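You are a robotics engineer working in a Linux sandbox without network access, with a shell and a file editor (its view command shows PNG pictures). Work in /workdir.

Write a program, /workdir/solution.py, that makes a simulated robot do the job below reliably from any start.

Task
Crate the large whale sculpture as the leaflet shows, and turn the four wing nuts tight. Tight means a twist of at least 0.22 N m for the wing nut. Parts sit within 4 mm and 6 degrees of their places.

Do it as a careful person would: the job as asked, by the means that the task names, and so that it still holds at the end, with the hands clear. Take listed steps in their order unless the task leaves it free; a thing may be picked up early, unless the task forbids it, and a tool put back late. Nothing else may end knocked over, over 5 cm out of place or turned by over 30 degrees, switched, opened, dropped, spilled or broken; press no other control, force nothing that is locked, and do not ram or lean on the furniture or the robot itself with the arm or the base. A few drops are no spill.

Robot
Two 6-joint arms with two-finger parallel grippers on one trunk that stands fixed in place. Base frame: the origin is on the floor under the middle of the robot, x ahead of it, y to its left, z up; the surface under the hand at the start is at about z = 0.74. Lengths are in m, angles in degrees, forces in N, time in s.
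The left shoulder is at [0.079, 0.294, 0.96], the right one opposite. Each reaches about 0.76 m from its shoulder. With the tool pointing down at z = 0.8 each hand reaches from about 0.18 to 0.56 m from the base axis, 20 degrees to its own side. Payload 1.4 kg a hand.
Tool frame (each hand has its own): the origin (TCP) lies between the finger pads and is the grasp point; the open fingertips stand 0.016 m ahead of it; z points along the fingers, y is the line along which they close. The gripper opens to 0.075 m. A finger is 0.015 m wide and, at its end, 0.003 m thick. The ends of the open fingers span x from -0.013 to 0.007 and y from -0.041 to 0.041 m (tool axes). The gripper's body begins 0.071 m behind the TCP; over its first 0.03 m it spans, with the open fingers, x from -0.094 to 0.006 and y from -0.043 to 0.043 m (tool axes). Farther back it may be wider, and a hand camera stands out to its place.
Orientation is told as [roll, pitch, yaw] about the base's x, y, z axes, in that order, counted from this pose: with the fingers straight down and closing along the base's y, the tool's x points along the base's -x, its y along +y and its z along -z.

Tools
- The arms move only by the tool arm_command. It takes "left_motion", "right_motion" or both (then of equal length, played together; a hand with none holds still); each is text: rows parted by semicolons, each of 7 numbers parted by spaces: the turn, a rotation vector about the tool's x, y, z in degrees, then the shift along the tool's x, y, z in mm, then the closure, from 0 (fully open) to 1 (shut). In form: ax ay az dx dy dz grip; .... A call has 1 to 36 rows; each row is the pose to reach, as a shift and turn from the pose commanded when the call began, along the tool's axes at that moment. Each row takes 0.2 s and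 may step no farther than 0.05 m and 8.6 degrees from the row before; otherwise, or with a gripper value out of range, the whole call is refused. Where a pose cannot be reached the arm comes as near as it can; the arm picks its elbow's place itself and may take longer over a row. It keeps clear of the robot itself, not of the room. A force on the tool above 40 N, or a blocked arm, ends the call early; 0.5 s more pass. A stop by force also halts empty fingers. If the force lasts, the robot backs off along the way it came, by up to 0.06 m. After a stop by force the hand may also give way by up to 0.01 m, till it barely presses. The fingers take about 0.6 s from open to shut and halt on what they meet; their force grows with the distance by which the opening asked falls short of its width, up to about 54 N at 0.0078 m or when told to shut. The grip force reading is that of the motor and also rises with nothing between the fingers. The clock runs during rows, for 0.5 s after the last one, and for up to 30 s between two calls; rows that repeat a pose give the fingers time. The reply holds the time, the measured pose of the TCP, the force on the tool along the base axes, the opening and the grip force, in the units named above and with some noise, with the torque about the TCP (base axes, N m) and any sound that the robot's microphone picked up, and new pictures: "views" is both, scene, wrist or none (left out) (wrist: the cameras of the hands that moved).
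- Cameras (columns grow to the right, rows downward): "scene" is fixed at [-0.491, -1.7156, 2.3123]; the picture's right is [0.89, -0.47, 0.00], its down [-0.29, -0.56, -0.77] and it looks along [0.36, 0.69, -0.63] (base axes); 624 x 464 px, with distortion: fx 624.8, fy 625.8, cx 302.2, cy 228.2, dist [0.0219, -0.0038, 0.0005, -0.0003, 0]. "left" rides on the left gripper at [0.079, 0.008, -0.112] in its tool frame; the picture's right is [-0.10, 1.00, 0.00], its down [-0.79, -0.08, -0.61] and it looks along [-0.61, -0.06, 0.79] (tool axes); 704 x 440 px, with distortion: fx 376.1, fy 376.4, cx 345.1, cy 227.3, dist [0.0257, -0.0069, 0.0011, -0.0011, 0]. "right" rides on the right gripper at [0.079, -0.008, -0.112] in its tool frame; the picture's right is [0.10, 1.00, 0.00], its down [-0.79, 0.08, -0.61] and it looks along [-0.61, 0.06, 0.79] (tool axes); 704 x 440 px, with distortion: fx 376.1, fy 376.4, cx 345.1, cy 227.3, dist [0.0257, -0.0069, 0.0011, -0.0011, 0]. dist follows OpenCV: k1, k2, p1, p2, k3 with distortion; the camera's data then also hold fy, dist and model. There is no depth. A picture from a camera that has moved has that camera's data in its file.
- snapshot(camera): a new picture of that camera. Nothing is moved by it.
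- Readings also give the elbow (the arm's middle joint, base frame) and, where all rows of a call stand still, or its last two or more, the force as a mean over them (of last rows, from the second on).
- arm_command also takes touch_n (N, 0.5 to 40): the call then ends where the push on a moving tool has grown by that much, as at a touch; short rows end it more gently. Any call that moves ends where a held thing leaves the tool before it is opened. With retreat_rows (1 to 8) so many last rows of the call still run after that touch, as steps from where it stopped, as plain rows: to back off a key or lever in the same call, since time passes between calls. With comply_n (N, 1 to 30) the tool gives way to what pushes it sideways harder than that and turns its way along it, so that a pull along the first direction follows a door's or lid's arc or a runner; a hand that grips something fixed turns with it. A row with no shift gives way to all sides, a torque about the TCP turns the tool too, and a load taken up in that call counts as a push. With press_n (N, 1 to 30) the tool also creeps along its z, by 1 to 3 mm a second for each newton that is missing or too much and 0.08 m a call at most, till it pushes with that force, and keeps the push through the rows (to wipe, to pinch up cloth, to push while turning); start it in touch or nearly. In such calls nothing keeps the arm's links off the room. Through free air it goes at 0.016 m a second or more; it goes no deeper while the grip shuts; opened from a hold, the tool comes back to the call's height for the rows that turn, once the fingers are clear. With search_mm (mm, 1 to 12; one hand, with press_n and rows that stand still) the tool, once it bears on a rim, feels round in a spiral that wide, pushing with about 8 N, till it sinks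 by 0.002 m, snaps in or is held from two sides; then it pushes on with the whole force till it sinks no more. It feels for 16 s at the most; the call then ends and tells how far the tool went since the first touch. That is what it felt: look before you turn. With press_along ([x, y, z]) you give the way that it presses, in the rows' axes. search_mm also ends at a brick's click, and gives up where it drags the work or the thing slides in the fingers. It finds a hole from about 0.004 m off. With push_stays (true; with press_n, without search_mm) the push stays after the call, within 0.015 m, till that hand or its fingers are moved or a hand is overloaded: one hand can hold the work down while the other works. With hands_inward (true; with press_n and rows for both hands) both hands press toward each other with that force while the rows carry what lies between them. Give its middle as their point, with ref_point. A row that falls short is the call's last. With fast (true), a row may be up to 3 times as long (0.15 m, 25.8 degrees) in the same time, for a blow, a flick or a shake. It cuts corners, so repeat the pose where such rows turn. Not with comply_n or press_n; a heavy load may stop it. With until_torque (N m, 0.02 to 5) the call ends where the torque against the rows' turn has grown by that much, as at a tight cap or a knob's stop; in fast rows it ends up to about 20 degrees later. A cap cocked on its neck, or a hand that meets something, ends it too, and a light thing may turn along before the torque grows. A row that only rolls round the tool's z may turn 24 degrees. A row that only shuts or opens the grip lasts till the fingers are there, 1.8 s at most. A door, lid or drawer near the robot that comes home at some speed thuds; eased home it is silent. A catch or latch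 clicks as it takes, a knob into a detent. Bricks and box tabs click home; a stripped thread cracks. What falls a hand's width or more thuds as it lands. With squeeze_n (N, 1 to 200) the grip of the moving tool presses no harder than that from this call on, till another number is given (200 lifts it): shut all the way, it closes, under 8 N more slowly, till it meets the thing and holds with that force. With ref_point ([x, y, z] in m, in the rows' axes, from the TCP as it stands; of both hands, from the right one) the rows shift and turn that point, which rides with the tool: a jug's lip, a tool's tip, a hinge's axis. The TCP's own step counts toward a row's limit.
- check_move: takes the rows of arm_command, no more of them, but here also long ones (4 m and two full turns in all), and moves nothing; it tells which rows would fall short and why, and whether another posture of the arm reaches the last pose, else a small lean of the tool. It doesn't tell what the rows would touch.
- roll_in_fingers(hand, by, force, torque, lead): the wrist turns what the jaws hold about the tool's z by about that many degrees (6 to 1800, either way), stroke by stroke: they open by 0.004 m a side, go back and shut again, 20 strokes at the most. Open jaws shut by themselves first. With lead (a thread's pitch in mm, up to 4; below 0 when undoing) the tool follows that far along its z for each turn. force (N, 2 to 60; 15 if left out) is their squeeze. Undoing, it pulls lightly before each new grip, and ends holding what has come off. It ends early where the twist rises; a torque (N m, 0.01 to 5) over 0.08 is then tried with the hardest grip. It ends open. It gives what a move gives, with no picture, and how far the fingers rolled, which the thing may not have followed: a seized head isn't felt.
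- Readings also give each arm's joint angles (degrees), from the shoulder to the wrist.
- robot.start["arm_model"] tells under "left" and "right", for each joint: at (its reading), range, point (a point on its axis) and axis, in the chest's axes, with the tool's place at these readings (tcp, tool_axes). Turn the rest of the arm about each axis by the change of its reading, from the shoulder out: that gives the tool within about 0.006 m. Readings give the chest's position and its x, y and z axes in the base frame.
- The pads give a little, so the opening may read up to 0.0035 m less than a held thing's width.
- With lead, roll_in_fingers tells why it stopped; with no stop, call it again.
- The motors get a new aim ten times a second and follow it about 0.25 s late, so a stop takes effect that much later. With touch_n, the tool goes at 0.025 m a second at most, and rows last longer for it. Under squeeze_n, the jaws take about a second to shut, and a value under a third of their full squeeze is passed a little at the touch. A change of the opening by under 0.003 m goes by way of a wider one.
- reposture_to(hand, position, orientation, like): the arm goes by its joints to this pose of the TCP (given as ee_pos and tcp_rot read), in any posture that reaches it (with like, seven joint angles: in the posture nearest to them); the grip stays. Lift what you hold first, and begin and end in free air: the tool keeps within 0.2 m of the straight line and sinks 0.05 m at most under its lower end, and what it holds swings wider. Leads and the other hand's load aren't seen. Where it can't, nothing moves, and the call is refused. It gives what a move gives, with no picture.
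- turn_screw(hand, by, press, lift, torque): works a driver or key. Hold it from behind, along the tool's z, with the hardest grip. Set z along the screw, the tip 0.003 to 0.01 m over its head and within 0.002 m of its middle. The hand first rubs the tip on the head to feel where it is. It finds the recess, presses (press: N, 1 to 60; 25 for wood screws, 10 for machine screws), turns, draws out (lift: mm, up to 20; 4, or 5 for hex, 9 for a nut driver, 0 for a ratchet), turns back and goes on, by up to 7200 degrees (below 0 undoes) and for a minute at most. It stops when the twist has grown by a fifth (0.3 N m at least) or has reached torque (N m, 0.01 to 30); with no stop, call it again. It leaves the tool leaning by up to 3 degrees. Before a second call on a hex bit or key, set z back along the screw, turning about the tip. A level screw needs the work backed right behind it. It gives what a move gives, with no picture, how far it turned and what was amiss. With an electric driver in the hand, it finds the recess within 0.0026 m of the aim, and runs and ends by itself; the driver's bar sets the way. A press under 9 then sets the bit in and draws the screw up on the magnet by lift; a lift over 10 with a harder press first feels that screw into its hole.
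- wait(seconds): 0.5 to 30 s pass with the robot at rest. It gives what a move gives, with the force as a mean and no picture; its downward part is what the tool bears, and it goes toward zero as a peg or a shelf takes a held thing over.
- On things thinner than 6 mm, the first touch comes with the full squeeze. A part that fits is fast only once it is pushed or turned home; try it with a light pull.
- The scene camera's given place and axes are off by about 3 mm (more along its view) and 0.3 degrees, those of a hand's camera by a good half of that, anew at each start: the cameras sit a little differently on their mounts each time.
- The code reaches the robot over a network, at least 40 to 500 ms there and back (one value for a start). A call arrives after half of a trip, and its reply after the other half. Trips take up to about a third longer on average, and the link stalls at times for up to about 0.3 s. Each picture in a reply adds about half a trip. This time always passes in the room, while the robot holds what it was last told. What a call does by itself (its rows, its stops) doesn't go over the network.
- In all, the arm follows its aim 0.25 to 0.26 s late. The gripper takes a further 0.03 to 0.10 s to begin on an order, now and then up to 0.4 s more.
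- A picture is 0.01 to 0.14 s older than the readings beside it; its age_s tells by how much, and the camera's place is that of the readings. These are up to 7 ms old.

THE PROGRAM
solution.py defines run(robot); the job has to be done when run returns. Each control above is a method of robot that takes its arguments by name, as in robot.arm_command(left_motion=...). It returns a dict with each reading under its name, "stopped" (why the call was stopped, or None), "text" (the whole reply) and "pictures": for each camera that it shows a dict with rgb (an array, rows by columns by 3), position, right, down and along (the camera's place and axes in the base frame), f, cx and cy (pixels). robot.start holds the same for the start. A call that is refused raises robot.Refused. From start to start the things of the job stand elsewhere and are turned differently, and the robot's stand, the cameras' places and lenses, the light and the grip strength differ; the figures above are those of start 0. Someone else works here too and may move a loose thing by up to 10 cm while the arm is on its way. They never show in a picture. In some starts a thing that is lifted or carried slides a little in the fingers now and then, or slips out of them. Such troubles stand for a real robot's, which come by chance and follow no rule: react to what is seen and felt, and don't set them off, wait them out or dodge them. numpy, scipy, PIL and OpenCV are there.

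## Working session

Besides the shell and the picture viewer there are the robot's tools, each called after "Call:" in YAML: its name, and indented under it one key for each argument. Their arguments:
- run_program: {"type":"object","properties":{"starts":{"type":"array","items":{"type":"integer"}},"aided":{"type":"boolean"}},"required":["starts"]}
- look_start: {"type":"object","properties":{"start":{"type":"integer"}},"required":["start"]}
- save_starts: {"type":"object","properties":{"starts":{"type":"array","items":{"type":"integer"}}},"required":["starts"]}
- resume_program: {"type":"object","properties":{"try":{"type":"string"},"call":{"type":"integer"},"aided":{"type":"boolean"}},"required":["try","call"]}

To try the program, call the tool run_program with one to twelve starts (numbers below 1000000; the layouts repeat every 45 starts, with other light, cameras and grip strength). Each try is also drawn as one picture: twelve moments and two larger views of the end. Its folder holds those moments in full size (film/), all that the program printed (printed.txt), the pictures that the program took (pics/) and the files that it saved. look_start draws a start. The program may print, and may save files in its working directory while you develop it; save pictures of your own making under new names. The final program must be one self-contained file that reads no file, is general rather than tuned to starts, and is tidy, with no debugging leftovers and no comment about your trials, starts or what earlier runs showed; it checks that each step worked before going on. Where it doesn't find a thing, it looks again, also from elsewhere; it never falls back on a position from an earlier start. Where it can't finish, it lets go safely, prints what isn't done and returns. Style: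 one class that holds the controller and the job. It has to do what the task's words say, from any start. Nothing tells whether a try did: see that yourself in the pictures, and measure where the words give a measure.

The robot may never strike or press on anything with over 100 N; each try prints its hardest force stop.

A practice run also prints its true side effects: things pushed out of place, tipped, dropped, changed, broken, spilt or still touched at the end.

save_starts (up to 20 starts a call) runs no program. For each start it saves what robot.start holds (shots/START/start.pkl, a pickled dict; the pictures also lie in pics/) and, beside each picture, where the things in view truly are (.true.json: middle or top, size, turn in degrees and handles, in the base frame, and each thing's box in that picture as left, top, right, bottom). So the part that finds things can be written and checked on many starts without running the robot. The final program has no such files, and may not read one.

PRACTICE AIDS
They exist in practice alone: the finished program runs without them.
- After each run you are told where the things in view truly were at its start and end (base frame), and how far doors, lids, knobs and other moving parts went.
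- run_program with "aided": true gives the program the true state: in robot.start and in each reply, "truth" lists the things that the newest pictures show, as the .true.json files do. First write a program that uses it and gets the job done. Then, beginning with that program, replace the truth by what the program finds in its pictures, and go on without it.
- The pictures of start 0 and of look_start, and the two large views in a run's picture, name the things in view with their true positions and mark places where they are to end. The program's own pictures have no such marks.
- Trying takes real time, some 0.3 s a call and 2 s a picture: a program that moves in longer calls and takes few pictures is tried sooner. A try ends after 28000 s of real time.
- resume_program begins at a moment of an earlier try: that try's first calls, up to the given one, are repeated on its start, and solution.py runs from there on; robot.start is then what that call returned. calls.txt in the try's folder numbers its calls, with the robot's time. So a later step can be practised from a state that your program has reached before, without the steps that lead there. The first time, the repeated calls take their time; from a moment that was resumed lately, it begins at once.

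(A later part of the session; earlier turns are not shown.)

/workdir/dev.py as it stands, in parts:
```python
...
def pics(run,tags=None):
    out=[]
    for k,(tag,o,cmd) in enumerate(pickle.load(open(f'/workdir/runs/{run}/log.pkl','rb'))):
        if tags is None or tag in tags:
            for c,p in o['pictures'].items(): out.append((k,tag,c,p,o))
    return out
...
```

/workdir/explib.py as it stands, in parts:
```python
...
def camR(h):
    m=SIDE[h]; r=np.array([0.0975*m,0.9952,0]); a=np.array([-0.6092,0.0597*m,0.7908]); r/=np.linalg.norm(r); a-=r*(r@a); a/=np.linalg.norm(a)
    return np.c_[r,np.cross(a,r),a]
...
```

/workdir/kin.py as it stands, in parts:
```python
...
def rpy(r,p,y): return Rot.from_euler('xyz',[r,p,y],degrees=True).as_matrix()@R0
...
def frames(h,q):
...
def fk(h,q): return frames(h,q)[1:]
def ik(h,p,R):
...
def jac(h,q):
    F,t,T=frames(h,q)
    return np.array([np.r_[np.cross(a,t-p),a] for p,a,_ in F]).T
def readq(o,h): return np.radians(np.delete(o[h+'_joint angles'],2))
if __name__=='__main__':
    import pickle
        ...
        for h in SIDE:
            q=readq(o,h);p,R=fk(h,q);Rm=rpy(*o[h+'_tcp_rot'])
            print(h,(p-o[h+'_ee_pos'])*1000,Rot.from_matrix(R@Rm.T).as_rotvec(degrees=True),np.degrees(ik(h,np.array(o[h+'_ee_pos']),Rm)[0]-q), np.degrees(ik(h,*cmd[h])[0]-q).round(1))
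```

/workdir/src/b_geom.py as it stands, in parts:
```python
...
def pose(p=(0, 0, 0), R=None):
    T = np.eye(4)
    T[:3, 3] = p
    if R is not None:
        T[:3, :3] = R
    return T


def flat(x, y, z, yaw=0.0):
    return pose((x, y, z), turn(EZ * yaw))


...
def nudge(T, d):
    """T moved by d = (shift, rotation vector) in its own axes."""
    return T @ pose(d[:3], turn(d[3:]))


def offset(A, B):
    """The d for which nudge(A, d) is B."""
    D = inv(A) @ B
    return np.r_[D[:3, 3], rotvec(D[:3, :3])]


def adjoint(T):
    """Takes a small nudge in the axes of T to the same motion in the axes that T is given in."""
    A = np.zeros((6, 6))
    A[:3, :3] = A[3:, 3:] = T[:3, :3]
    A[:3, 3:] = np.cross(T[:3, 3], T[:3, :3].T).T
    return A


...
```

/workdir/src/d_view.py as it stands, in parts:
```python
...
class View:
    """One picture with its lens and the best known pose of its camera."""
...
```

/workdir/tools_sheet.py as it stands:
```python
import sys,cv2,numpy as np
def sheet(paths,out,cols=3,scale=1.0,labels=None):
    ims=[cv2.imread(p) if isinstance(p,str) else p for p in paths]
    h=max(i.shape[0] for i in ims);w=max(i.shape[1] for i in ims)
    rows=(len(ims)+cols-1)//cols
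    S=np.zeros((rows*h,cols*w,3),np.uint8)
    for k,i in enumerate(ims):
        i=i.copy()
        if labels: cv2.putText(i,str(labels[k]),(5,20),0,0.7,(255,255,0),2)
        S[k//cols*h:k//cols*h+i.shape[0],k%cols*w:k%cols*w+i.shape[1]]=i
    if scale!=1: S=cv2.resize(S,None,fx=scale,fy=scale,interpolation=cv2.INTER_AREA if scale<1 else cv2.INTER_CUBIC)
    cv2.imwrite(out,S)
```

View /workdir/tmp/a.png

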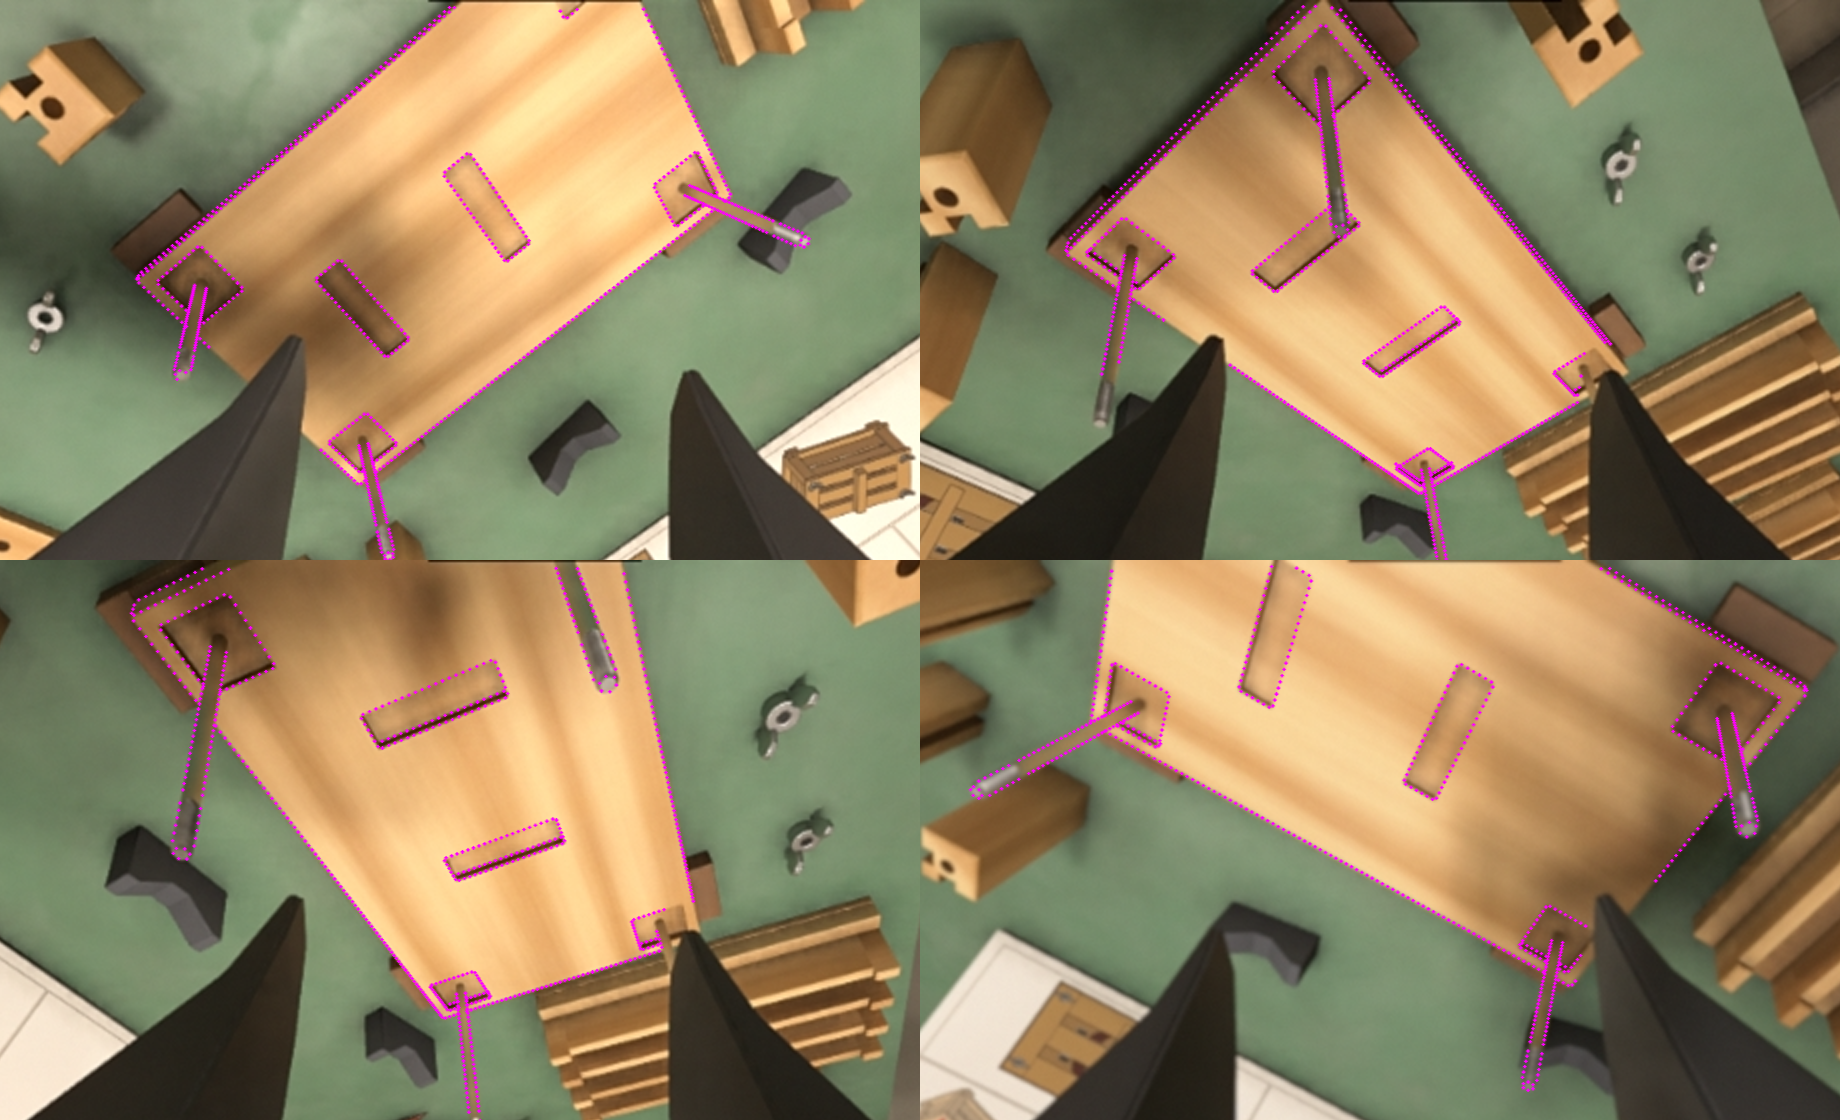

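```bash
cd /workdir; cat > t_cal.py <<'E'
from dev import *
import kin, explib
from scipy.optimize import least_squares
res,par=pickle.load(open('tmp/base1.pkl','rb'))
D=[]
LOG=pickle.load(open('runs/007_start7/log.pkl','rb'))
for k,tag,h,p,o in pics('007_start7',['base']):
    T,info=res[k]; T=T.copy(); T[:3,3]*=1.0065
    v=View(p); M=pose(explib.CAMP[h],explib.camR(h)); Tt=v.given@inv(M)
    q=kin.ik(h,Tt[:3,3],Tt[:3,:3])[0]; qc=kin.ik(h,*LOG[k][2][h])[0]
    D.append((h,q,T,info,M,qc-q))
def grav(h,q):
    F,t,R=kin.frames(h,q); P=[f[0] for f in F]
    ms=[(1,1.3,(P[1]+P[2])/2),(2,0.9,(P[2]+P[3])/2),(3,0.45,(P[3]+P[4])/2),(4,0.35,P[4]),(5,0.8,t+R@[-0.035,0,-0.1])]
    return np.array([sum(np.cross(c-P[j],[0,0,-9.81*m])@F[j][1] for i,m,c in ms if i>=j) for j in range(6)])
G=[grav(d[0],d[1]) for d in D]
def model(x,d,g):
    h,q,T,info,M,e=d; a=x[4:16] if h=='left' else x[16:28]
    dq=a[:6]+x[28:34]*g+x[34:40]*np.tanh(g/0.03)
    return inv(flat(x[0],x[1],x[2],x[3]))@pose(*kin.fk(h,q+dq))@nudge(M,a[6:])
def resid(x,use,sj=0.1):
    r=[]
    for d,g in zip(D,G):
        Tm=model(x,d,g); e=offset(d[2],Tm)
        J=kin.jac(d[0],d[1]); Tw=flat(*x[:4])@Tm; t=kin.fk(d[0],d[1])[0]
        Jc=np.vstack([Tw[:3,:3].T@(J[:3]+np.cross(J[3:].T,Tw[:3,3]-t).T),Tw[:3,:3].T@J[3:]])
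        C=np.linalg.inv(d[3])+Jc@Jc.T*(sj*DEG)**2
        r.append(np.linalg.solve(np.linalg.cholesky(C),e))
        if use is None: print(d[0],'dq',np.linalg.solve(Jc,-e).round(4)/DEG,'g',g.round(2),'e',(d[5]/DEG).round(1))
    if use is None: return
    s=np.r_[[1,1,1,0.01*DEG],np.tile(np.r_[[3*DEG]*6,[1.5*MM]*3,[0.15*DEG]*3],2),[use[0]*DEG]*6,[use[1]*DEG]*6]
    return np.r_[np.concatenate(r),(x-x0)/s]
x0=np.r_[0.463,-0.015,0.762,0,np.zeros(36)]
np.set_printoptions(precision=2)
for use in((1e-4,1e-4),(1,1e-4),(1,1)):
    r=least_squares(resid,x0,args=(use,),x_scale=0.01); x=r.x
    print(use,2*r.cost,x[:4]*1000,'\n L',x[4:10]/DEG,x[10:13]*1e3,x[13:16]/DEG,'\n R',x[16:22]/DEG,x[22:25]*1e3,x[25:28]/DEG,'\n comp',x[28:34]/DEG,'play',x[34:40]/DEG)
resid(x,None)
E
time python3 t_cal.py
```

```text
(0.0001, 0.0001) 508.56939338708867 [463.13 -15.23 763.51  -0.35] 
 L [ 0.43 -1.05  1.73 -2.83 -0.16  0.47] [-0.7  -0.41 -4.58] [-0.03  0.16  0.14] 
 R [-1.49  2.02 -2.92  3.83 -0.79 -5.46] [-1.84 -2.34  3.61] [0.01 0.1  0.11] 
 comp [ 0. -0.  0.  0.  0.  0.] play [ 0.  0. -0.  0.  0.  0.]
(1, 0.0001) 474.28357161144777 [463.75 -15.45 761.12  -0.33] 
 L [ 0.4  -0.15  3.84 -3.4  -0.19  0.45] [-0.64 -0.76 -4.24] [-0.04  0.17  0.14] 
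 R [-1.56  2.84 -0.85  3.37 -0.81 -5.54] [-1.9  -2.93  4.12] [0.01 0.09 0.1 ] 
 comp [-0.   -0.09 -0.34  0.48  0.61  0.44] play [-0.  0.  0.  0.  0.  0.]
(1, 1) 469.0631106238593 [463.75 -15.52 760.99  -0.33] 
 L [ 0.41 -0.37  3.69 -3.43 -0.16  0.46] [-0.65 -0.84 -4.16] [-0.05  0.16  0.14] 
 R [-1.57  2.61 -0.98  3.33 -0.8  -5.55] [-1.91 -3.    4.2 ] [-0.01  0.09  0.1 ] 
 comp [-0.   -0.1  -0.37  0.5  -0.39  0.04] play [0.   0.25 0.3  0.03 0.13 0.05]
right dq [-0.03  0.06 -0.26  0.14  0.09 -0.08] g [ 0.   10.53  5.1   0.08 -0.15  0.02] e [ 0.   0.8 -0.6  0.3  0.5  0.1]
right dq [ 0.46  1.95 -3.52  2.03  0.25  0.28] g [ 0.    9.15  5.09  0.32  0.17 -0.02] e [-0.3 -1.1  0.6 -0.3 -0.5  0.2]
right dq [ 0.19  0.15  0.35 -0.38 -0.06  0.12] g [ 0.    5.41  5.42  0.4   0.21 -0.01] e [-0.5 -0.7  0.3  0.1 -0.4 -0.5]
right dq [-0.33 -0.17  0.46 -0.33 -0.25 -0.07] g [ 0.    7.33  5.47  0.42 -0.08 -0.02] e [ 0.3  0.6 -0.7  0.5  0.3  0.3]
right dq [ 0.23  0.14 -0.38  0.22  0.13  0.19] g [ 0.    7.41  5.24  0.2   0.08 -0.01] e [-0.4  0.2 -0.1  0.3 -0.6 -0.3]
right dq [ 0.14  0.57 -1.21  0.62  0.17  0.23] g [ 0.    9.55  5.13  0.14 -0.09  0.01] e [ 0.2  0.5 -0.4  0.3  0.3  0.1]
right dq [-0.15 -0.03  0.11  0.11 -0.24 -0.22] g [0.   7.98 5.53 0.46 0.01 0.01] e [-0.4 -0.9  0.7 -0.5 -0.5 -0.3]
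right dq [ 0.24  0.92 -1.83  1.24  0.14  0.18] g [ 0.    9.27  5.25  0.19  0.1  -0.01] e [-0.3  0.2  0.3 -0.1 -0.3  0.3]
right dq [-0.22 -0.3   0.48 -0.19  0.01 -0.19] g [ 0.    8.64  5.17  0.19 -0.09  0.01] e [ 0.  -0.8 -0.4  0.7  0.3  0.2]
right dq [ 0.   -0.23  0.4  -0.15 -0.08 -0.03] g [ 0.    7.97  5.44  0.39 -0.07  0.01] e [ 0.  -1.1  0.6 -0.1 -0.1  0.1]
right dq [-0.25 -0.72  1.06 -0.7  -0.07 -0.19] g [ 0.    8.23  5.33  0.26 -0.14  0.02] e [ 0.3  0.7 -0.6  0.4  0.5  0.4]
right dq [-0.13 -0.53  1.04 -0.63  0.1  -0.  ] g [ 0.    7.18  5.37  0.32 -0.07  0.01] e [ 0.3 -0.7  0.2  0.2 -0.2  0.2]
right dq [ 0.09 -0.29  0.5  -0.37  0.09  0.14] g [ 0.    6.79  5.26  0.31  0.02 -0.  ] e [-0.4 -0.3 -1.   0.9 -0.4 -0.4]
right dq [-0.09 -0.29  0.38 -0.28  0.01 -0.06] g [ 0.    9.4   5.1   0.14 -0.17  0.02] e [-0.1  0.7 -0.5  0.4  0.2  0.1]
right dq [ 0.23 -0.09  0.11 -0.19  0.2   0.07] g [ 0.    8.47  5.08  0.11 -0.13  0.02] e [-0.3 -0.4 -0.2  0.1 -0.4 -0.3]
right dq [ 0.37  0.92 -1.38  0.88  0.23  0.25] g [ 0.    7.55  5.32  0.25  0.14 -0.02] e [-0.2 -0.9  0.6 -0.4 -0.3  0.3]
right dq [ 0.18  1.25 -2.66  1.7   0.15  0.13] g [ 0.    9.67  5.13  0.19  0.07 -0.  ] e [-0.3  0.1  0.5 -0.  -0.3 -0.3]
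right dq [-0.3  -0.68  1.17 -0.78 -0.15 -0.22] g [ 0.    7.19  5.38  0.31 -0.13  0.02] e [ 0.4 -0.8  0.6 -0.5  0.6  0.5]
left dq [ 0.35  0.25 -0.66  0.44  0.07  0.11] g [ 0.    6.55  5.58  0.53 -0.08  0.  ] e [ 0.1 -0.2 -0.1 -0.1  0.2  0.2]
left dq [ 0.4   0.23 -0.04 -0.04  0.07  0.25] g [ 0.    8.74  5.36  0.31 -0.12  0.02] e [-0.1  0.6 -0.5  0.3 -0.3 -0.2]
left dq [-0.03 -1.21  2.5  -1.48 -0.09 -0.18] g [ 0.   10.04  5.2   0.22  0.13 -0.02] e [-0.2  0.   0.2  0.  -0.4  0.1]
left dq [ 0.02  0.22 -0.31  0.14  0.23  0.17] g [0.   8.92 5.49 0.42 0.03 0.01] e [ 0.1 -0.7  0.4 -0.2 -0.4 -0.4]
left dq [-0.16 -0.64  0.7  -0.45 -0.1  -0.09] g [0.   8.74 5.25 0.2  0.19 0.  ] e [-0.3 -0.2 -0.4  0.5 -0.3 -0.4]
left dq [ 0.32  0.15 -0.49  0.38  0.13  0.17] g [ 0.    6.08  5.66  0.59 -0.12  0.01] e [ 0.  -0.4  0.5 -0.2  0.6  0.3]
left dq [-0.22 -0.7   1.28 -0.72 -0.06 -0.17] g [ 0.    9.79  5.2   0.18  0.17 -0.02] e [ 0.   0.1  0.5 -0.3 -0.5  0.1]
left dq [-0.29 -0.33  0.78 -0.72 -0.19 -0.13] g [ 0.    9.27  5.17  0.1   0.16 -0.02] e [ 0.2 -0.9  0.9 -0.4  0.5  0.1]
left dq [-0.32 -0.92  2.38 -1.44 -0.09 -0.12] g [ 0.   10.91  5.21  0.23  0.14 -0.02] e [-0.2  0.6 -0.3  0.2  0.3 -0.5]
left dq [-0.06  0.   -0.33  0.08  0.06 -0.02] g [ 0.    7.56  5.47  0.43  0.12 -0.01] e [-0.2 -0.8  0.8 -0.3 -0.5 -0.4]
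left dq [ 0.23 -0.04 -0.49  0.4   0.29  0.22] g [ 0.    6.6   5.7   0.64 -0.05  0.02] e [ 0.1 -0.8  0.7 -0.3  0.4 -0.1]
left dq [ 0.13  0.19 -0.22  0.22  0.02  0.22] g [ 0.    8.75  5.44  0.38 -0.14  0.02] e [ 0.1  0.3 -0.   0.1  0.3  0.2]
left dq [ 0.02  0.16 -0.13  0.11  0.1   0.07] g [ 0.    8.33  5.43  0.36 -0.03 -0.  ] e [ 0.1 -1.1  0.8 -0.3 -0.3  0.4]
left dq [ 0.03  0.28 -0.28  0.18  0.01  0.1 ] g [ 0.    8.02  5.52  0.47 -0.02 -0.02] e [ 0.1 -1.   0.6 -0.5  0.3  0.2]
real	0m8.091s
user	0m9.687s
sys	0m0.116s
```

```bash
cd /workdir; cat > calfit.py <<'E'
from dev import *
import kin, explib
def grav(h,q):
    F,t,R=kin.frames(h,q); P=[f[0] for f in F]
    ms=[(1,1.3,(P[1]+P[2])/2),(2,0.9,(P[2]+P[3])/2),(3,0.45,(P[3]+P[4])/2),(4,0.35,P[4]),(5,0.8,t+R@[-0.035,0,-0.1])]
    return np.array([sum(np.cross(c-P[j],[0,0,-9.81*m])@F[j][1] for i,m,c in ms if i>=j) for j in range(6)])
def load(run,res,scale=1.0,width=0.3):
    LOG=pickle.load(open(f'runs/{run}/log.pkl','rb'));D=[];play={h:np.zeros(6) for h in kin.SIDE};prev={}
    for k,(tag,o,cmd) in enumerate(LOG):
        for h in kin.SIDE:
            q=kin.ik(h,np.array(o[h+'_ee_pos']),kin.rpy(*o[h+'_tcp_rot']))[0]
            if h in prev: play[h]=np.clip(play[h]-(q-prev[h])/(width*DEG),-1,1)
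            prev[h]=q
            if k in res and h in o['pictures']:
                T,info=res[k]; T=T.copy(); T[:3,3]*=scale
                v=View(o['pictures'][h]); M=pose(explib.CAMP[h],explib.camR(h)); Tt=v.given@inv(M)
                q=kin.ik(h,Tt[:3,3],Tt[:3,:3])[0]; qc=kin.ik(h,*cmd[h])[0]
                D.append(dict(run=run,k=k,h=h,q=q,T=T,info=info,M=M,e=qc-q,g=grav(h,q),play=play[h].copy()))
    return D
def fkgen(h,q,dq,geo):
    """geo: 6x6 small nudges after each joint (world-ish local axes)"""
    F,t,R=kin.frames(h,q+dq); T=pose(t,R); Js=[]
    for j in range(5,-1,-1):
        Fj=pose(F[j][0],F[j][2]); T=nudge(Fj,geo[j])@inv(Fj)@T
    return T
def solve(D,terms,B0,sj=0.05,show=False,iters=4):
    """terms: name->(sd, shared?, fn(d)->6 basis values per joint); plus 'geo' sd"""
    idx={};sd=[]
    def slot(key,s):
        if key not in idx: idx[key]=np.arange(len(sd),len(sd)+len(s)); sd.extend(s)
        return idx[key]
    for d in D:
        own=(d['run'],d['h'])
        d['ib']=slot(('base',d['run']),[0.05,0.05,0.01,terms.get('yaw',0.01)*DEG]); d['im']=slot(('mount',own),[1.3*MM]*3+[0.15*DEG]*3)
        d['ig']=slot(('geo',own),list(np.tile(np.repeat(np.array(terms.get('geo',(1e-4,1e-4)))*[MM,DEG],3),6)))
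        d['it']=[(slot((n,None if t[1] else own),list(np.ones(6)*t[0]*DEG)),t[2](d)) for n,t in terms.items() if n not in('geo','yaw')]
    sd=np.array(sd);x=np.zeros(len(sd))
    for it in range(iters):
        H=np.diag(1/sd**2);g=-x/sd**2;cost=0;ld=0;out=[]
        for d in D:
            h=d['h'];dq=sum(x[i]*b for i,b in d['it']); Bx=flat(*(np.r_[B0[d['run']],0]+x[d['ib']]))
            Tt=fkgen(h,d['q'],dq,x[d['ig']].reshape(6,6)); Tc=Tt@nudge(d['M'],x[d['im']])
            e=offset(inv(Bx)@Tc,d['T']); F,t,R=kin.frames(h,d['q']+dq); A=adjoint(inv(Tc))
            Jq=np.array([A@np.r_[np.cross(p,a),a] for p,a,_ in F]).T
            J=np.zeros((6,len(x)))
            for i,b in d['it']: J[:,i]+=Jq*b
            J[:,d['im']]=np.eye(6); J[:,d['ib']]=-(adjoint(inv(Tc)@Bx))[:,[0,1,2,5]]
            J[:,d['ig']]=np.hstack([A@adjoint(pose(f[0],f[2])) for f in F])
            C=np.linalg.inv(d['info'])*0.5+(Jq*(np.ones(6)*sj*DEG)**2)@Jq.T; W=np.linalg.inv(C)
            c=e@W@e; W=W/max(1,c/20)
            H+=J.T@W@J;g+=J.T@W@e;cost+=min(c,40);ld+=np.linalg.slogdet(C)[1]
            tip=adjoint(inv(Tt)@Tc)@e; out.append((d,c,np.r_[Tt[:3,:3]@tip[:3]/MM,Tt[:3,:3]@tip[3:]/DEG],(np.ones(6)*sj*DEG)**2*(Jq.T@W@e)/DEG))
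        x+=np.linalg.solve(H,g)
    ev=cost+((x/sd)**2).sum()+np.linalg.slogdet(H*sd[:,None]*sd)[1]+ld
    print(list(terms),'sj',sj,'cost %.0f'%cost,'evidence %.0f'%ev,'tip rms',np.sqrt(np.mean([o[2]**2 for o in out],0)).round(2))
    if show:
        S=np.sqrt(np.diag(np.linalg.inv(H)))
        for key,i in idx.items():
            if key[0]=='geo' and 'geo' not in terms: continue
            u=np.array([MM,MM,MM,DEG]) if key[0]=='base' else np.tile(np.repeat([MM,DEG],3),len(i)//6) if key[0] in('mount','geo') else DEG
            print('  ',key,(x[i]/u).round(2),'+-',(S[i]/u).round(2) if len(i)<7 else '')
        if show>1:
            for d,c,tip,dq in out: print(d['k'],d['h'],round(c),tip.round(2),dq.round(2),d['play'].round(1),(d['q']/DEG).round())
    return x,idx
one=lambda d:np.ones(6)
QM=np.radians([30,25,80,45,95,20])
TERMS=dict(off=(3,0,one),comp=(0.5,1,lambda d:d['g']),play=(0.5,1,lambda d:d['play']),gain=(1,0,lambda d:d['q']-QM),quad=(0.5,0,lambda d:(d['q']-QM)**2),
  gsign=(0.3,1,lambda d:np.tanh(d['g']/0.05)),err=(0.5,1,lambda d:d['e']/DEG))
if __name__=='__main__':
    res,par=pickle.load(open('tmp/base1.pkl','rb'))
    D=load('007_start7',res,1.0065); B0={'007_start7':[0.463,-0.015,0.762]}
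    for names in (['off'],['off','play'],['off','play','comp'],['off','play','gain'],['off','play','comp','gain'],['off','play','comp','gain','quad'],['off','play','comp','err'],['off','play','comp','gsign']):
        solve(D,{n:TERMS[n] for n in names},B0)
    solve(D,{**{n:TERMS[n] for n in ['off','play','comp']},'geo':(1,0.3)},B0)
    solve(D,{**{n:TERMS[n] for n in ['off','play','comp']},'yaw':3},B0)
    solve(D,{n:TERMS[n] for n in ['off','play','comp','gain']},B0,show=2)
E
time python3 calfit.py
```

```text
['off'] sj 0.05 cost 782 evidence -1751 tip rms [0.97 1.98 1.74 0.2  0.26 0.12]
['off', 'play'] sj 0.05 cost 721 evidence -1772 tip rms [0.95 1.83 1.69 0.19 0.26 0.1 ]
['off', 'play', 'comp'] sj 0.05 cost 676 evidence -1796 tip rms [0.91 1.79 1.48 0.2  0.24 0.1 ]
['off', 'play', 'gain'] sj 0.05 cost 602 evidence -1829 tip rms [0.73 1.17 0.93 0.22 0.21 0.11]
['off', 'play', 'comp', 'gain'] sj 0.05 cost 595 evidence -1827 tip rms [0.73 1.15 0.92 0.22 0.2  0.11]
['off', 'play', 'comp', 'gain', 'quad'] sj 0.05 cost 577 evidence -1822 tip rms [0.71 1.13 0.9  0.21 0.2  0.11]
['off', 'play', 'comp', 'err'] sj 0.05 cost 674 evidence -1775 tip rms [0.96 1.73 1.51 0.19 0.23 0.09]
['off', 'play', 'comp', 'gsign'] sj 0.05 cost 659 evidence -1805 tip rms [0.88 1.79 1.47 0.18 0.24 0.1 ]
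['off', 'play', 'comp', 'geo'] sj 0.05 cost 227 evidence -2075 tip rms [0.46 0.74 0.56 0.07 0.07 0.07]
['off', 'play', 'comp', 'yaw'] sj 0.05 cost 139 evidence -2336 tip rms [0.46 0.27 0.65 0.07 0.07 0.08]
['off', 'play', 'comp', 'gain'] sj 0.05 cost 595 evidence -1827 tip rms [0.73 1.15 0.92 0.22 0.2  0.11]
   ('base', '007_start7') [ 2.56  1.23  0.15 -0.02] +- [0.6  0.55 1.42 0.01]
   ('mount', ('007_start7', 'right')) [-0.95 -3.12  3.19 -0.08 -0.04 -0.01] +- [0.39 0.48 0.6  0.05 0.1  0.12]
   ('off', ('007_start7', 'right')) [-1.56  3.56 -4.14  3.93 -0.91 -5.58] +- [0.09 0.7  1.04 0.38 0.06 0.17]
   ('play', None) [0.11 0.07 0.04 0.   0.01 0.04] +- [0.02 0.02 0.03 0.03 0.02 0.02]
   ('comp', None) [ 0.   -0.09  0.06  0.46  0.27  0.05] +- [0.5  0.08 0.19 0.23 0.42 0.49]
   ('gain', ('007_start7', 'right')) [-0.46 -0.11  0.35 -0.24 -0.09 -0.01] +- [0.15 0.56 0.2  0.3  0.24 0.04]
   ('mount', ('007_start7', 'left')) [-0.22  0.41 -4.57 -0.03  0.15  0.12] +- [0.36 0.44 0.53 0.04 0.09 0.12]
   ('off', ('007_start7', 'left')) [ 0.08 -0.26  1.79 -3.26 -0.3   0.16] +- [0.07 0.71 1.07 0.39 0.05 0.16]
   ('gain', ('007_start7', 'left')) [ 0.71 -0.15 -1.26 -0.78 -0.19  0.02] +- [0.12 0.55 0.22 0.31 0.23 0.03]
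2 right 19 [ 0.23  0.92  0.68 -0.3   0.19  0.2 ] [ 0.09  0.01  0.01  0.02  0.05 -0.11] [-1. -1.  1. -1. -1. -1.] [ 51.  42.  54.  79. 105. -15.]
3 right 40 [ 1.55  3.25  1.2  -0.44  0.51 -0.07] [ 0.05  0.02  0.    0.   -0.02 -0.01] [ 1.   1.   0.6 -1.   1.  -1. ] [29. 30. 54. 83. 78. 74.]
4 right 77 [ 0.38  1.67 -1.58  0.05 -0.11 -0.13] [ 0.02  0.03 -0.01 -0.04 -0.    0.04] [ 1.  1. -1.  1.  1.  1.] [  5.  -0. 113.  50.  60. -47.]
5 right 67 [ 0.3  -1.14 -0.94  0.41  0.01  0.07] [-0.03  0.03  0.01 -0.05 -0.05  0.02] [-1. -1.  1. -1. -1. -1.] [ 52.  13.  85.  65. 107.  87.]
6 right 15 [ 0.49  0.85  0.39 -0.18  0.08 -0.12] [ 0.01  0.06 -0.02 -0.05  0.02  0.08] [ 1. -1.  1. -1.  1.  1.] [ 23.  15.  82.  72.  78. -18.]
7 right 54 [ 0.81  2.52  1.19 -0.18  0.19 -0.03] [ 0.05  0.02 -0.03 -0.04 -0.01  0.03] [-1. -1.  1. -1. -1. -1.] [ 38.  33.  60.  79. 100.  -7.]
8 right 8 [ 0.29 -0.52  0.56  0.02  0.13  0.01] [-0.03 -0.04  0.    0.05 -0.03 -0.01] [ 1.  1. -1.  1.  1.  1.] [ 30.  17.  84.  59.  83. -56.]
9 right 154 [ 1.7   1.7   1.8  -0.39  0.53 -0.16] [ 0.01  0.01 -0.01 -0.   -0.    0.01] [ 1. -1.  1. -1.  1. -1.] [ 21.  30.  70.  71.  74. -37.]
10 right 11 [ 0.1  -1.26  0.31 -0.05  0.13  0.12] [-0.01 -0.03  0.05  0.1   0.05 -0.05] [-1.  1.  1. -1. -1. -1.] [ 48.  25.  67.  78. 100.  -4.]
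11 right 15 [-0.24 -0.29  0.53  0.2  -0.   -0.02] [-0.03 -0.1  -0.    0.04 -0.1   0.03] [ 1.  1. -1.  1.  1.  1.] [ 35.  18.  91.  53.  94. -30.]
12 right 27 [-0.13 -1.21 -0.13  0.23 -0.15  0.06] [-0.06 -0.07  0.01  0.02 -0.02 -0.05] [-1. -1.  1. -1. -1. -1.] [ 44.  21.  82.  65. 103. -26.]
13 right 34 [-0.71 -1.48 -1.32  0.24 -0.12  0.02] [-0.03 -0.03  0.04  0.03 -0.04  0.02] [-1.  1. -1. -1.  1. -1.] [ 46.  13.  86.  67. 101.  17.]
14 right 8 [ 0.08 -0.43 -0.54  0.01 -0.16 -0.17] [-0.08  0.01 -0.01 -0.04  0.05  0.06] [ 1.  1.  1. -1.  1.  1.] [ 31.  11.  80.  75.  86. -10.]
15 right 3 [ 0.2  -0.09  0.22 -0.05  0.1   0.13] [ 0.04  0.01  0.01  0.01  0.02 -0.06] [-1. -1.  1. -1. -1. -1.] [ 52.  32.  60.  80. 110.   2.]
16 right 5 [ 0.07  0.22  0.21 -0.1  -0.02  0.11] [ 0.04  0.   -0.01 -0.    0.06 -0.06] [ 1.  1. -1. -1.  1.  1.] [ 45.  25.  68.  81. 104.  -4.]
17 right 32 [ 0.94  1.59  0.45 -0.27  0.15 -0.12] [ 0.02  0.06 -0.03 -0.05  0.02  0.02] [ 1.  1. -1.  1.  1. -1.] [29. 16. 85. 68. 82. 64.]
18 right 139 [ 2.02  1.51  2.45 -0.54  0.57 -0.09] [-0.    0.   -0.01  0.    0.    0.01] [ 1. -1.  1. -1.  1.  1.] [ 25.  34.  57.  81.  76. -50.]
19 right 64 [-0.32 -1.81 -0.96  0.4  -0.16  0.06] [-0.04 -0.03  0.01  0.01 -0.03 -0.01] [-1.  1. -1.  1. -1. -1.] [ 45.  13.  92.  61. 104. -11.]
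51 left 8 [-0.83 -0.56 -0.14  0.1   0.1  -0.07] [ 0.1   0.03  0.03  0.03 -0.04  0.  ] [-1.  1. -1.  1. -1. -1.] [ 50.   7. 103.  47. 101.  15.]
52 left 10 [-0.87 -1.09 -1.04  0.06  0.03 -0.04] [ 0.09  0.06  0.03 -0.01 -0.08  0.01] [-1. -1.  1. -1.  1.  1.] [ 50.  24.  74.  68. 100. -24.]
53 left 16 [-1.05  0.42 -0.45 -0.08 -0.26 -0.08] [ 0.01 -0.04  0.02  0.02  0.01 -0.01] [ 1. -1.  1. -1.  1. -1.] [28. 36. 57. 77. 82. 59.]
54 left 16 [ 1.03  0.02  0.39  0.2  -0.09  0.16] [-0.09  0.04 -0.04 -0.07  0.11  0.01] [-1.  1. -1.  1.  1.  1.] [ 34.  25.  79.  58.  80. -54.]
55 left 17 [-0.3  -0.21  1.21 -0.15 -0.13 -0.11] [ 0.04 -0.13 -0.03  0.05 -0.11 -0.03] [ 1.  -0.8  1.  -1.   1.   1. ] [ 11.  25.  73.  73.  61. -80.]
56 left 4 [-0.37  0.31 -0.11  0.07  0.02  0.09] [-0.02 -0.02  0.04  0.05  0.01  0.03] [-1.  1. -1.  1. -1. -1.] [ 53.   3. 101.  50. 106.   5.]
57 left 8 [-0.37  0.44  0.64 -0.04 -0.15  0.01] [-0.03 -0.09 -0.01  0.04  0.   -0.04] [ 1. -1.  1. -1.  1. -1.] [19. 34. 61. 75. 72. 12.]
58 left 6 [-0.4  -0.12 -0.51 -0.13 -0.13 -0.12] [ 0.06 -0.01  0.   -0.01 -0.02 -0.04] [-1.  1. -1.  1. -1.  1.] [24. 30. 74. 70. 74. 10.]
59 left 17 [-0.05  0.66 -1.04 -0.09 -0.22 -0.01] [-0.04  0.05  0.01 -0.06  0.05 -0.05] [-1. -1.  1. -1. -1.  1.] [28. 44. 49. 76. 74.  2.]
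60 left 4 [ 0.44 -0.04  0.47  0.04 -0.08 -0.05] [-0.   -0.02 -0.04 -0.02  0.04 -0.06] [-0.4  1.  -1.   1.   1.   1. ] [ 28.  15.  95.  51.  72. -25.]
61 left 8 [-0.32 -0.37  1.17  0.01 -0.07  0.04] [ 0.04 -0.08 -0.03  0.01 -0.    0.04] [-1.  1. -1.  1. -1.  1.] [ 36.   6. 101.  46.  91. -42.]
62 left 8 [ 0.21 -0.31 -0.04  0.01  0.05  0.18] [-0.03  0.03 -0.01 -0.03 -0.01  0.09] [-1. -1.  1. -1. -1. -1.] [ 42.  24.  75.  64. 101. -38.]
63 left 4 [ 0.13  0.13 -0.3   0.11  0.04  0.13] [-0.05  0.04  0.02  0.01  0.04  0.04] [-1.  1. -1.  1.  1. -1.] [43. 21. 81. 62. 97. 25.]
64 left 13 [ 0.69 -0.15 -0.95  0.15  0.12  0.16] [-0.07  0.12  0.02 -0.04  0.    0.03] [-1.  1. -1.  1. -1. -1.] [ 48.  18.  91.  52. 100.  75.]
real	0m1.264s
user	0m1.450s
sys	0m0.072s
```

```bash
cd /workdir; cat > t_cal.py <<'E'
from calfit import *
res,par=pickle.load(open('tmp/base1.pkl','rb'))
D=load('007_start7',res,1.0065); B0={'007_start7':[0.463,-0.015,0.762]}
for names in (['off'],['off','play'],['off','play','comp'],['off','play','gain'],['off','play','comp','gain'],['off','play','comp','gain','quad'],['off','play','comp','err'],['off','play','comp','gsign']):
    solve(D,{**{n:TERMS[n] for n in names},'yaw':3},B0,sj=0.03)
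solve(D,{**{n:TERMS[n] for n in ['off','play','comp']},'geo':(0.5,0.1),'yaw':3},B0,sj=0.03)
for sc in (1.0,1.003,1.0065,1.01):
    solve(load('007_start7',res,sc),{**{n:TERMS[n] for n in ['off','play','comp']},'yaw':3},B0,sj=0.03)
solve(D,{**{n:TERMS[n] for n in ['off','play','comp']},'yaw':3},B0,sj=0.03,show=2)
E
time python3 t_cal.py
```

```text
['off', 'yaw'] sj 0.03 cost 534 evidence -2091 tip rms [0.55 0.66 0.63 0.15 0.13 0.11]
['off', 'play', 'yaw'] sj 0.03 cost 352 evidence -2221 tip rms [0.47 0.37 0.64 0.1  0.1  0.1 ]
['off', 'play', 'comp', 'yaw'] sj 0.03 cost 253 evidence -2308 tip rms [0.49 0.27 0.64 0.07 0.08 0.08]
['off', 'play', 'gain', 'yaw'] sj 0.03 cost 237 evidence -2285 tip rms [0.43 0.3  0.62 0.07 0.08 0.06]
['off', 'play', 'comp', 'gain', 'yaw'] sj 0.03 cost 220 evidence -2292 tip rms [0.45 0.27 0.63 0.06 0.08 0.06]
['off', 'play', 'comp', 'gain', 'quad', 'yaw'] sj 0.03 cost 195 evidence -2287 tip rms [0.44 0.26 0.61 0.06 0.08 0.06]
['off', 'play', 'comp', 'err', 'yaw'] sj 0.03 cost 220 evidence -2310 tip rms [0.43 0.27 0.55 0.07 0.08 0.07]
['off', 'play', 'comp', 'gsign', 'yaw'] sj 0.03 cost 232 evidence -2324 tip rms [0.47 0.27 0.64 0.06 0.08 0.08]
['off', 'play', 'comp', 'geo', 'yaw'] sj 0.03 cost 156 evidence -2358 tip rms [0.39 0.22 0.44 0.05 0.07 0.07]
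['off', 'play', 'comp', 'yaw'] sj 0.03 cost 277 evidence -2291 tip rms [0.47 0.31 0.63 0.07 0.09 0.08]
['off', 'play', 'comp', 'yaw'] sj 0.03 cost 261 evidence -2305 tip rms [0.47 0.29 0.63 0.07 0.08 0.08]
['off', 'play', 'comp', 'yaw'] sj 0.03 cost 253 evidence -2308 tip rms [0.49 0.27 0.64 0.07 0.08 0.08]
['off', 'play', 'comp', 'yaw'] sj 0.03 cost 254 evidence -2300 tip rms [0.51 0.27 0.65 0.07 0.07 0.08]
['off', 'play', 'comp', 'yaw'] sj 0.03 cost 253 evidence -2308 tip rms [0.49 0.27 0.64 0.07 0.08 0.08]
   ('base', '007_start7') [ -3.05 -12.55   4.02  -2.04] +- [0.4  0.43 0.88 0.05]
   ('mount', ('007_start7', 'right')) [ 0.12 -0.83 -0.73  0.01 -0.1  -0.09] +- [0.35 0.3  0.35 0.02 0.09 0.12]
   ('off', ('007_start7', 'right')) [-2.44  0.06 -1.42  2.95 -0.85 -4.34] +- [0.05 0.14 0.65 0.16 0.03 0.16]
   ('play', None) [ 0.11  0.05  0.01 -0.01  0.03  0.02] +- [0.01 0.01 0.02 0.02 0.01 0.01]
   ('comp', None) [ 0.    0.03  0.21  0.39  0.91 -0.2 ] +- [0.5  0.01 0.11 0.11 0.1  0.4 ]
   ('mount', ('007_start7', 'left')) [ 0.01  0.31 -4.45 -0.03  0.17  0.13] +- [0.35 0.31 0.33 0.03 0.09 0.12]
   ('off', ('007_start7', 'left')) [ 1.64 -0.17 -1.49 -2.06 -0.48 -0.33] +- [0.05 0.13 0.67 0.18 0.03 0.15]
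2 right 4 [-0.14  0.28 -0.4  -0.07  0.01  0.07] [ 0.03  0.03  0.01 -0.   -0.   -0.02] [-1. -1.  1. -1. -1. -1.] [ 51.  42.  54.  79. 105. -15.]
3 right 8 [-1.38  0.53 -0.25 -0.1  -0.24  0.01] [ 0.02 -0.02  0.01  0.02  0.   -0.  ] [ 1.   1.   0.6 -1.   1.  -1. ] [29. 30. 54. 83. 78. 74.]
4 right 6 [ 0.2   0.15  0.24  0.08 -0.1   0.04] [ 0.02 -0.03 -0.03 -0.02 -0.04 -0.  ] [ 1.  1. -1.  1.  1.  1.] [  5.  -0. 113.  50.  60. -47.]
5 right 8 [-0.13 -0.15 -0.92 -0.04 -0.05 -0.06] [-0.03  0.04  0.03 -0.   -0.01  0.02] [-1. -1.  1. -1. -1. -1.] [ 52.  13.  85.  65. 107.  87.]
6 right 1 [-0.21  0.1  -0.05  0.   -0.09  0.  ] [ 0.01 -0.01 -0.01 -0.01 -0.    0.  ] [ 1. -1.  1. -1.  1.  1.] [ 23.  15.  82.  72.  78. -18.]
7 right 3 [-0.09  0.44  0.14 -0.03 -0.02 -0.03] [ 0.02 -0.   -0.01 -0.01 -0.01  0.02] [-1. -1.  1. -1. -1. -1.] [ 38.  33.  60.  79. 100.  -7.]
8 right 9 [ 0.33  0.01  1.09 -0.07 -0.02  0.06] [ 0.   -0.04 -0.03 -0.01  0.01 -0.02] [ 1.  1. -1.  1.  1.  1.] [ 30.  17.  84.  59.  83. -56.]
9 right 9 [ 0.5   0.06  0.84 -0.07 -0.   -0.01] [-0.02 -0.03 -0.04 -0.01  0.02 -0.01] [ 1. -1.  1. -1.  1. -1.] [ 21.  30.  70.  71.  74. -37.]
10 right 3 [-0.09 -0.2  -0.44 -0.03  0.06  0.04] [ 0.01  0.03  0.03  0.02 -0.01 -0.01] [-1.  1.  1. -1. -1. -1.] [ 48.  25.  67.  78. 100.  -4.]
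11 right 3 [ 0.23 -0.06  0.48  0.01  0.06 -0.01] [-0.01 -0.02 -0.01  0.01 -0.01  0.  ] [ 1.  1. -1.  1.  1.  1.] [ 35.  18.  91.  53.  94. -30.]
12 right 2 [ 0.   -0.28 -0.28 -0.01 -0.05 -0.02] [-0.03  0.01  0.01 -0.    0.03 -0.  ] [-1. -1.  1. -1. -1. -1.] [ 44.  21.  82.  65. 103. -26.]
13 right 6 [-0.4   0.13 -0.77  0.01 -0.06 -0.03] [ 0.01  0.03  0.02 -0.01 -0.03  0.02] [-1.  1. -1. -1.  1. -1.] [ 46.  13.  86.  67. 101.  17.]
14 right 8 [-0.3  -0.14 -0.45 -0.01 -0.18 -0.09] [-0.04 -0.   -0.01 -0.02  0.03  0.02] [ 1.  1.  1. -1.  1.  1.] [ 31.  11.  80.  75.  86. -10.]
15 right 2 [ 0.03 -0.21 -0.31 -0.05  0.04 -0.02] [-0.02  0.02  0.02  0.02  0.01  0.  ] [-1. -1.  1. -1. -1. -1.] [ 52.  32.  60.  80. 110.   2.]
16 right 6 [-0.5   0.51 -0.35 -0.05 -0.01  0.03] [ 0.04  0.02  0.01  0.   -0.03  0.  ] [ 1.  1. -1. -1.  1.  1.] [ 45.  25.  68.  81. 104.  -4.]
17 right 7 [-0.43  0.46 -0.14 -0.12 -0.11 -0.02] [ 0.02 -0.    0.    0.    0.03 -0.01] [ 1.  1. -1.  1.  1. -1.] [29. 16. 85. 68. 82. 64.]
18 right 15 [-0.03  0.1   1.45 -0.17 -0.02  0.01] [-0.   -0.05 -0.02  0.02  0.01 -0.01] [ 1. -1.  1. -1.  1.  1.] [ 25.  34.  57.  81.  76. -50.]
19 right 2 [ 0.03 -0.26 -0.33  0.01  0.04 -0.02] [-0.02  0.02  0.02  0.01 -0.01  0.01] [-1.  1. -1.  1. -1. -1.] [ 45.  13.  92.  61. 104. -11.]
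51 left 30 [-0.93 -0.16 -0.46 -0.01  0.01 -0.26] [ 0.08  0.    0.02  0.01 -0.04 -0.03] [-1.  1. -1.  1. -1. -1.] [ 50.   7. 103.  47. 101.  15.]
52 left 42 [-1.64 -0.67 -1.48  0.05 -0.06 -0.21] [ 0.07  0.02  0.03  0.02 -0.04 -0.01] [-1. -1.  1. -1.  1.  1.] [ 50.  24.  74.  68. 100. -24.]
53 left 5 [-0.6  -0.18 -0.29 -0.02 -0.15 -0.04] [ 0.03 -0.   -0.   -0.01 -0.01 -0.  ] [ 1. -1.  1. -1.  1. -1.] [28. 36. 57. 77. 82. 59.]
54 left 20 [ 0.35  0.33  0.75  0.25 -0.05  0.15] [-0.08  0.   -0.   -0.    0.07  0.01] [-1.  1. -1.  1.  1.  1.] [ 34.  25.  79.  58.  80. -54.]
55 left 12 [ 0.32 -0.07  0.59 -0.05  0.06  0.08] [-0.01 -0.04 -0.04 -0.   -0.04  0.04] [ 1.  -0.8  1.  -1.   1.   1. ] [ 11.  25.  73.  73.  61. -80.]
56 left 9 [-0.13  0.41 -1.08 -0.04 -0.06 -0.13] [ 0.02  0.03  0.02  0.   -0.01 -0.02] [-1.  1. -1.  1. -1. -1.] [ 53.   3. 101.  50. 106.   5.]
57 left 9 [ 0.22 -0.07  0.79  0.03  0.02  0.12] [-0.04 -0.03 -0.03 -0.01 -0.02  0.04] [ 1. -1.  1. -1.  1. -1.] [19. 34. 61. 75. 72. 12.]
58 left 3 [-0.23 -0.2  -0.01 -0.05 -0.12 -0.02] [ 0.02 -0.02 -0.01 -0.01 -0.01  0.  ] [-1.  1. -1.  1. -1.  1.] [24. 30. 74. 70. 74. 10.]
59 left 2 [-0.05  0.12 -0.09  0.07 -0.01  0.05] [-0.02  0.01  0.01  0.01  0.03 -0.  ] [-1. -1.  1. -1. -1.  1.] [28. 44. 49. 76. 74.  2.]
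60 left 6 [ 0.28  0.12  0.57  0.05  0.   -0.01] [-0.02 -0.03 -0.02  0.    0.02 -0.03] [-0.4  1.  -1.   1.   1.   1. ] [ 28.  15.  95.  51.  72. -25.]
61 left 4 [-0.04 -0.14  0.62 -0.02 -0.06  0.04] [ 0.   -0.03 -0.03 -0.01 -0.    0.01] [-1.  1. -1.  1. -1.  1.] [ 36.   6. 101.  46.  91. -42.]
62 left 4 [-0.1  -0.07 -0.3   0.04 -0.05  0.09] [-0.02  0.02  0.01 -0.01  0.02  0.02] [-1. -1.  1. -1. -1. -1.] [ 42.  24.  75.  64. 101. -38.]
63 left 3 [-0.21  0.18 -0.45  0.05 -0.03  0.01] [-0.01  0.02  0.02  0.01  0.02 -0.01] [-1.  1. -1.  1.  1. -1.] [43. 21. 81. 62. 97. 25.]
64 left 3 [ 0.06  0.31 -0.44  0.03  0.   -0.01] [-0.02  0.03  0.02  0.    0.01 -0.01] [-1.  1. -1.  1. -1. -1.] [ 48.  18.  91.  52. 100.  75.]
real	0m1.845s
user	0m1.937s
sys	0m0.152s
```

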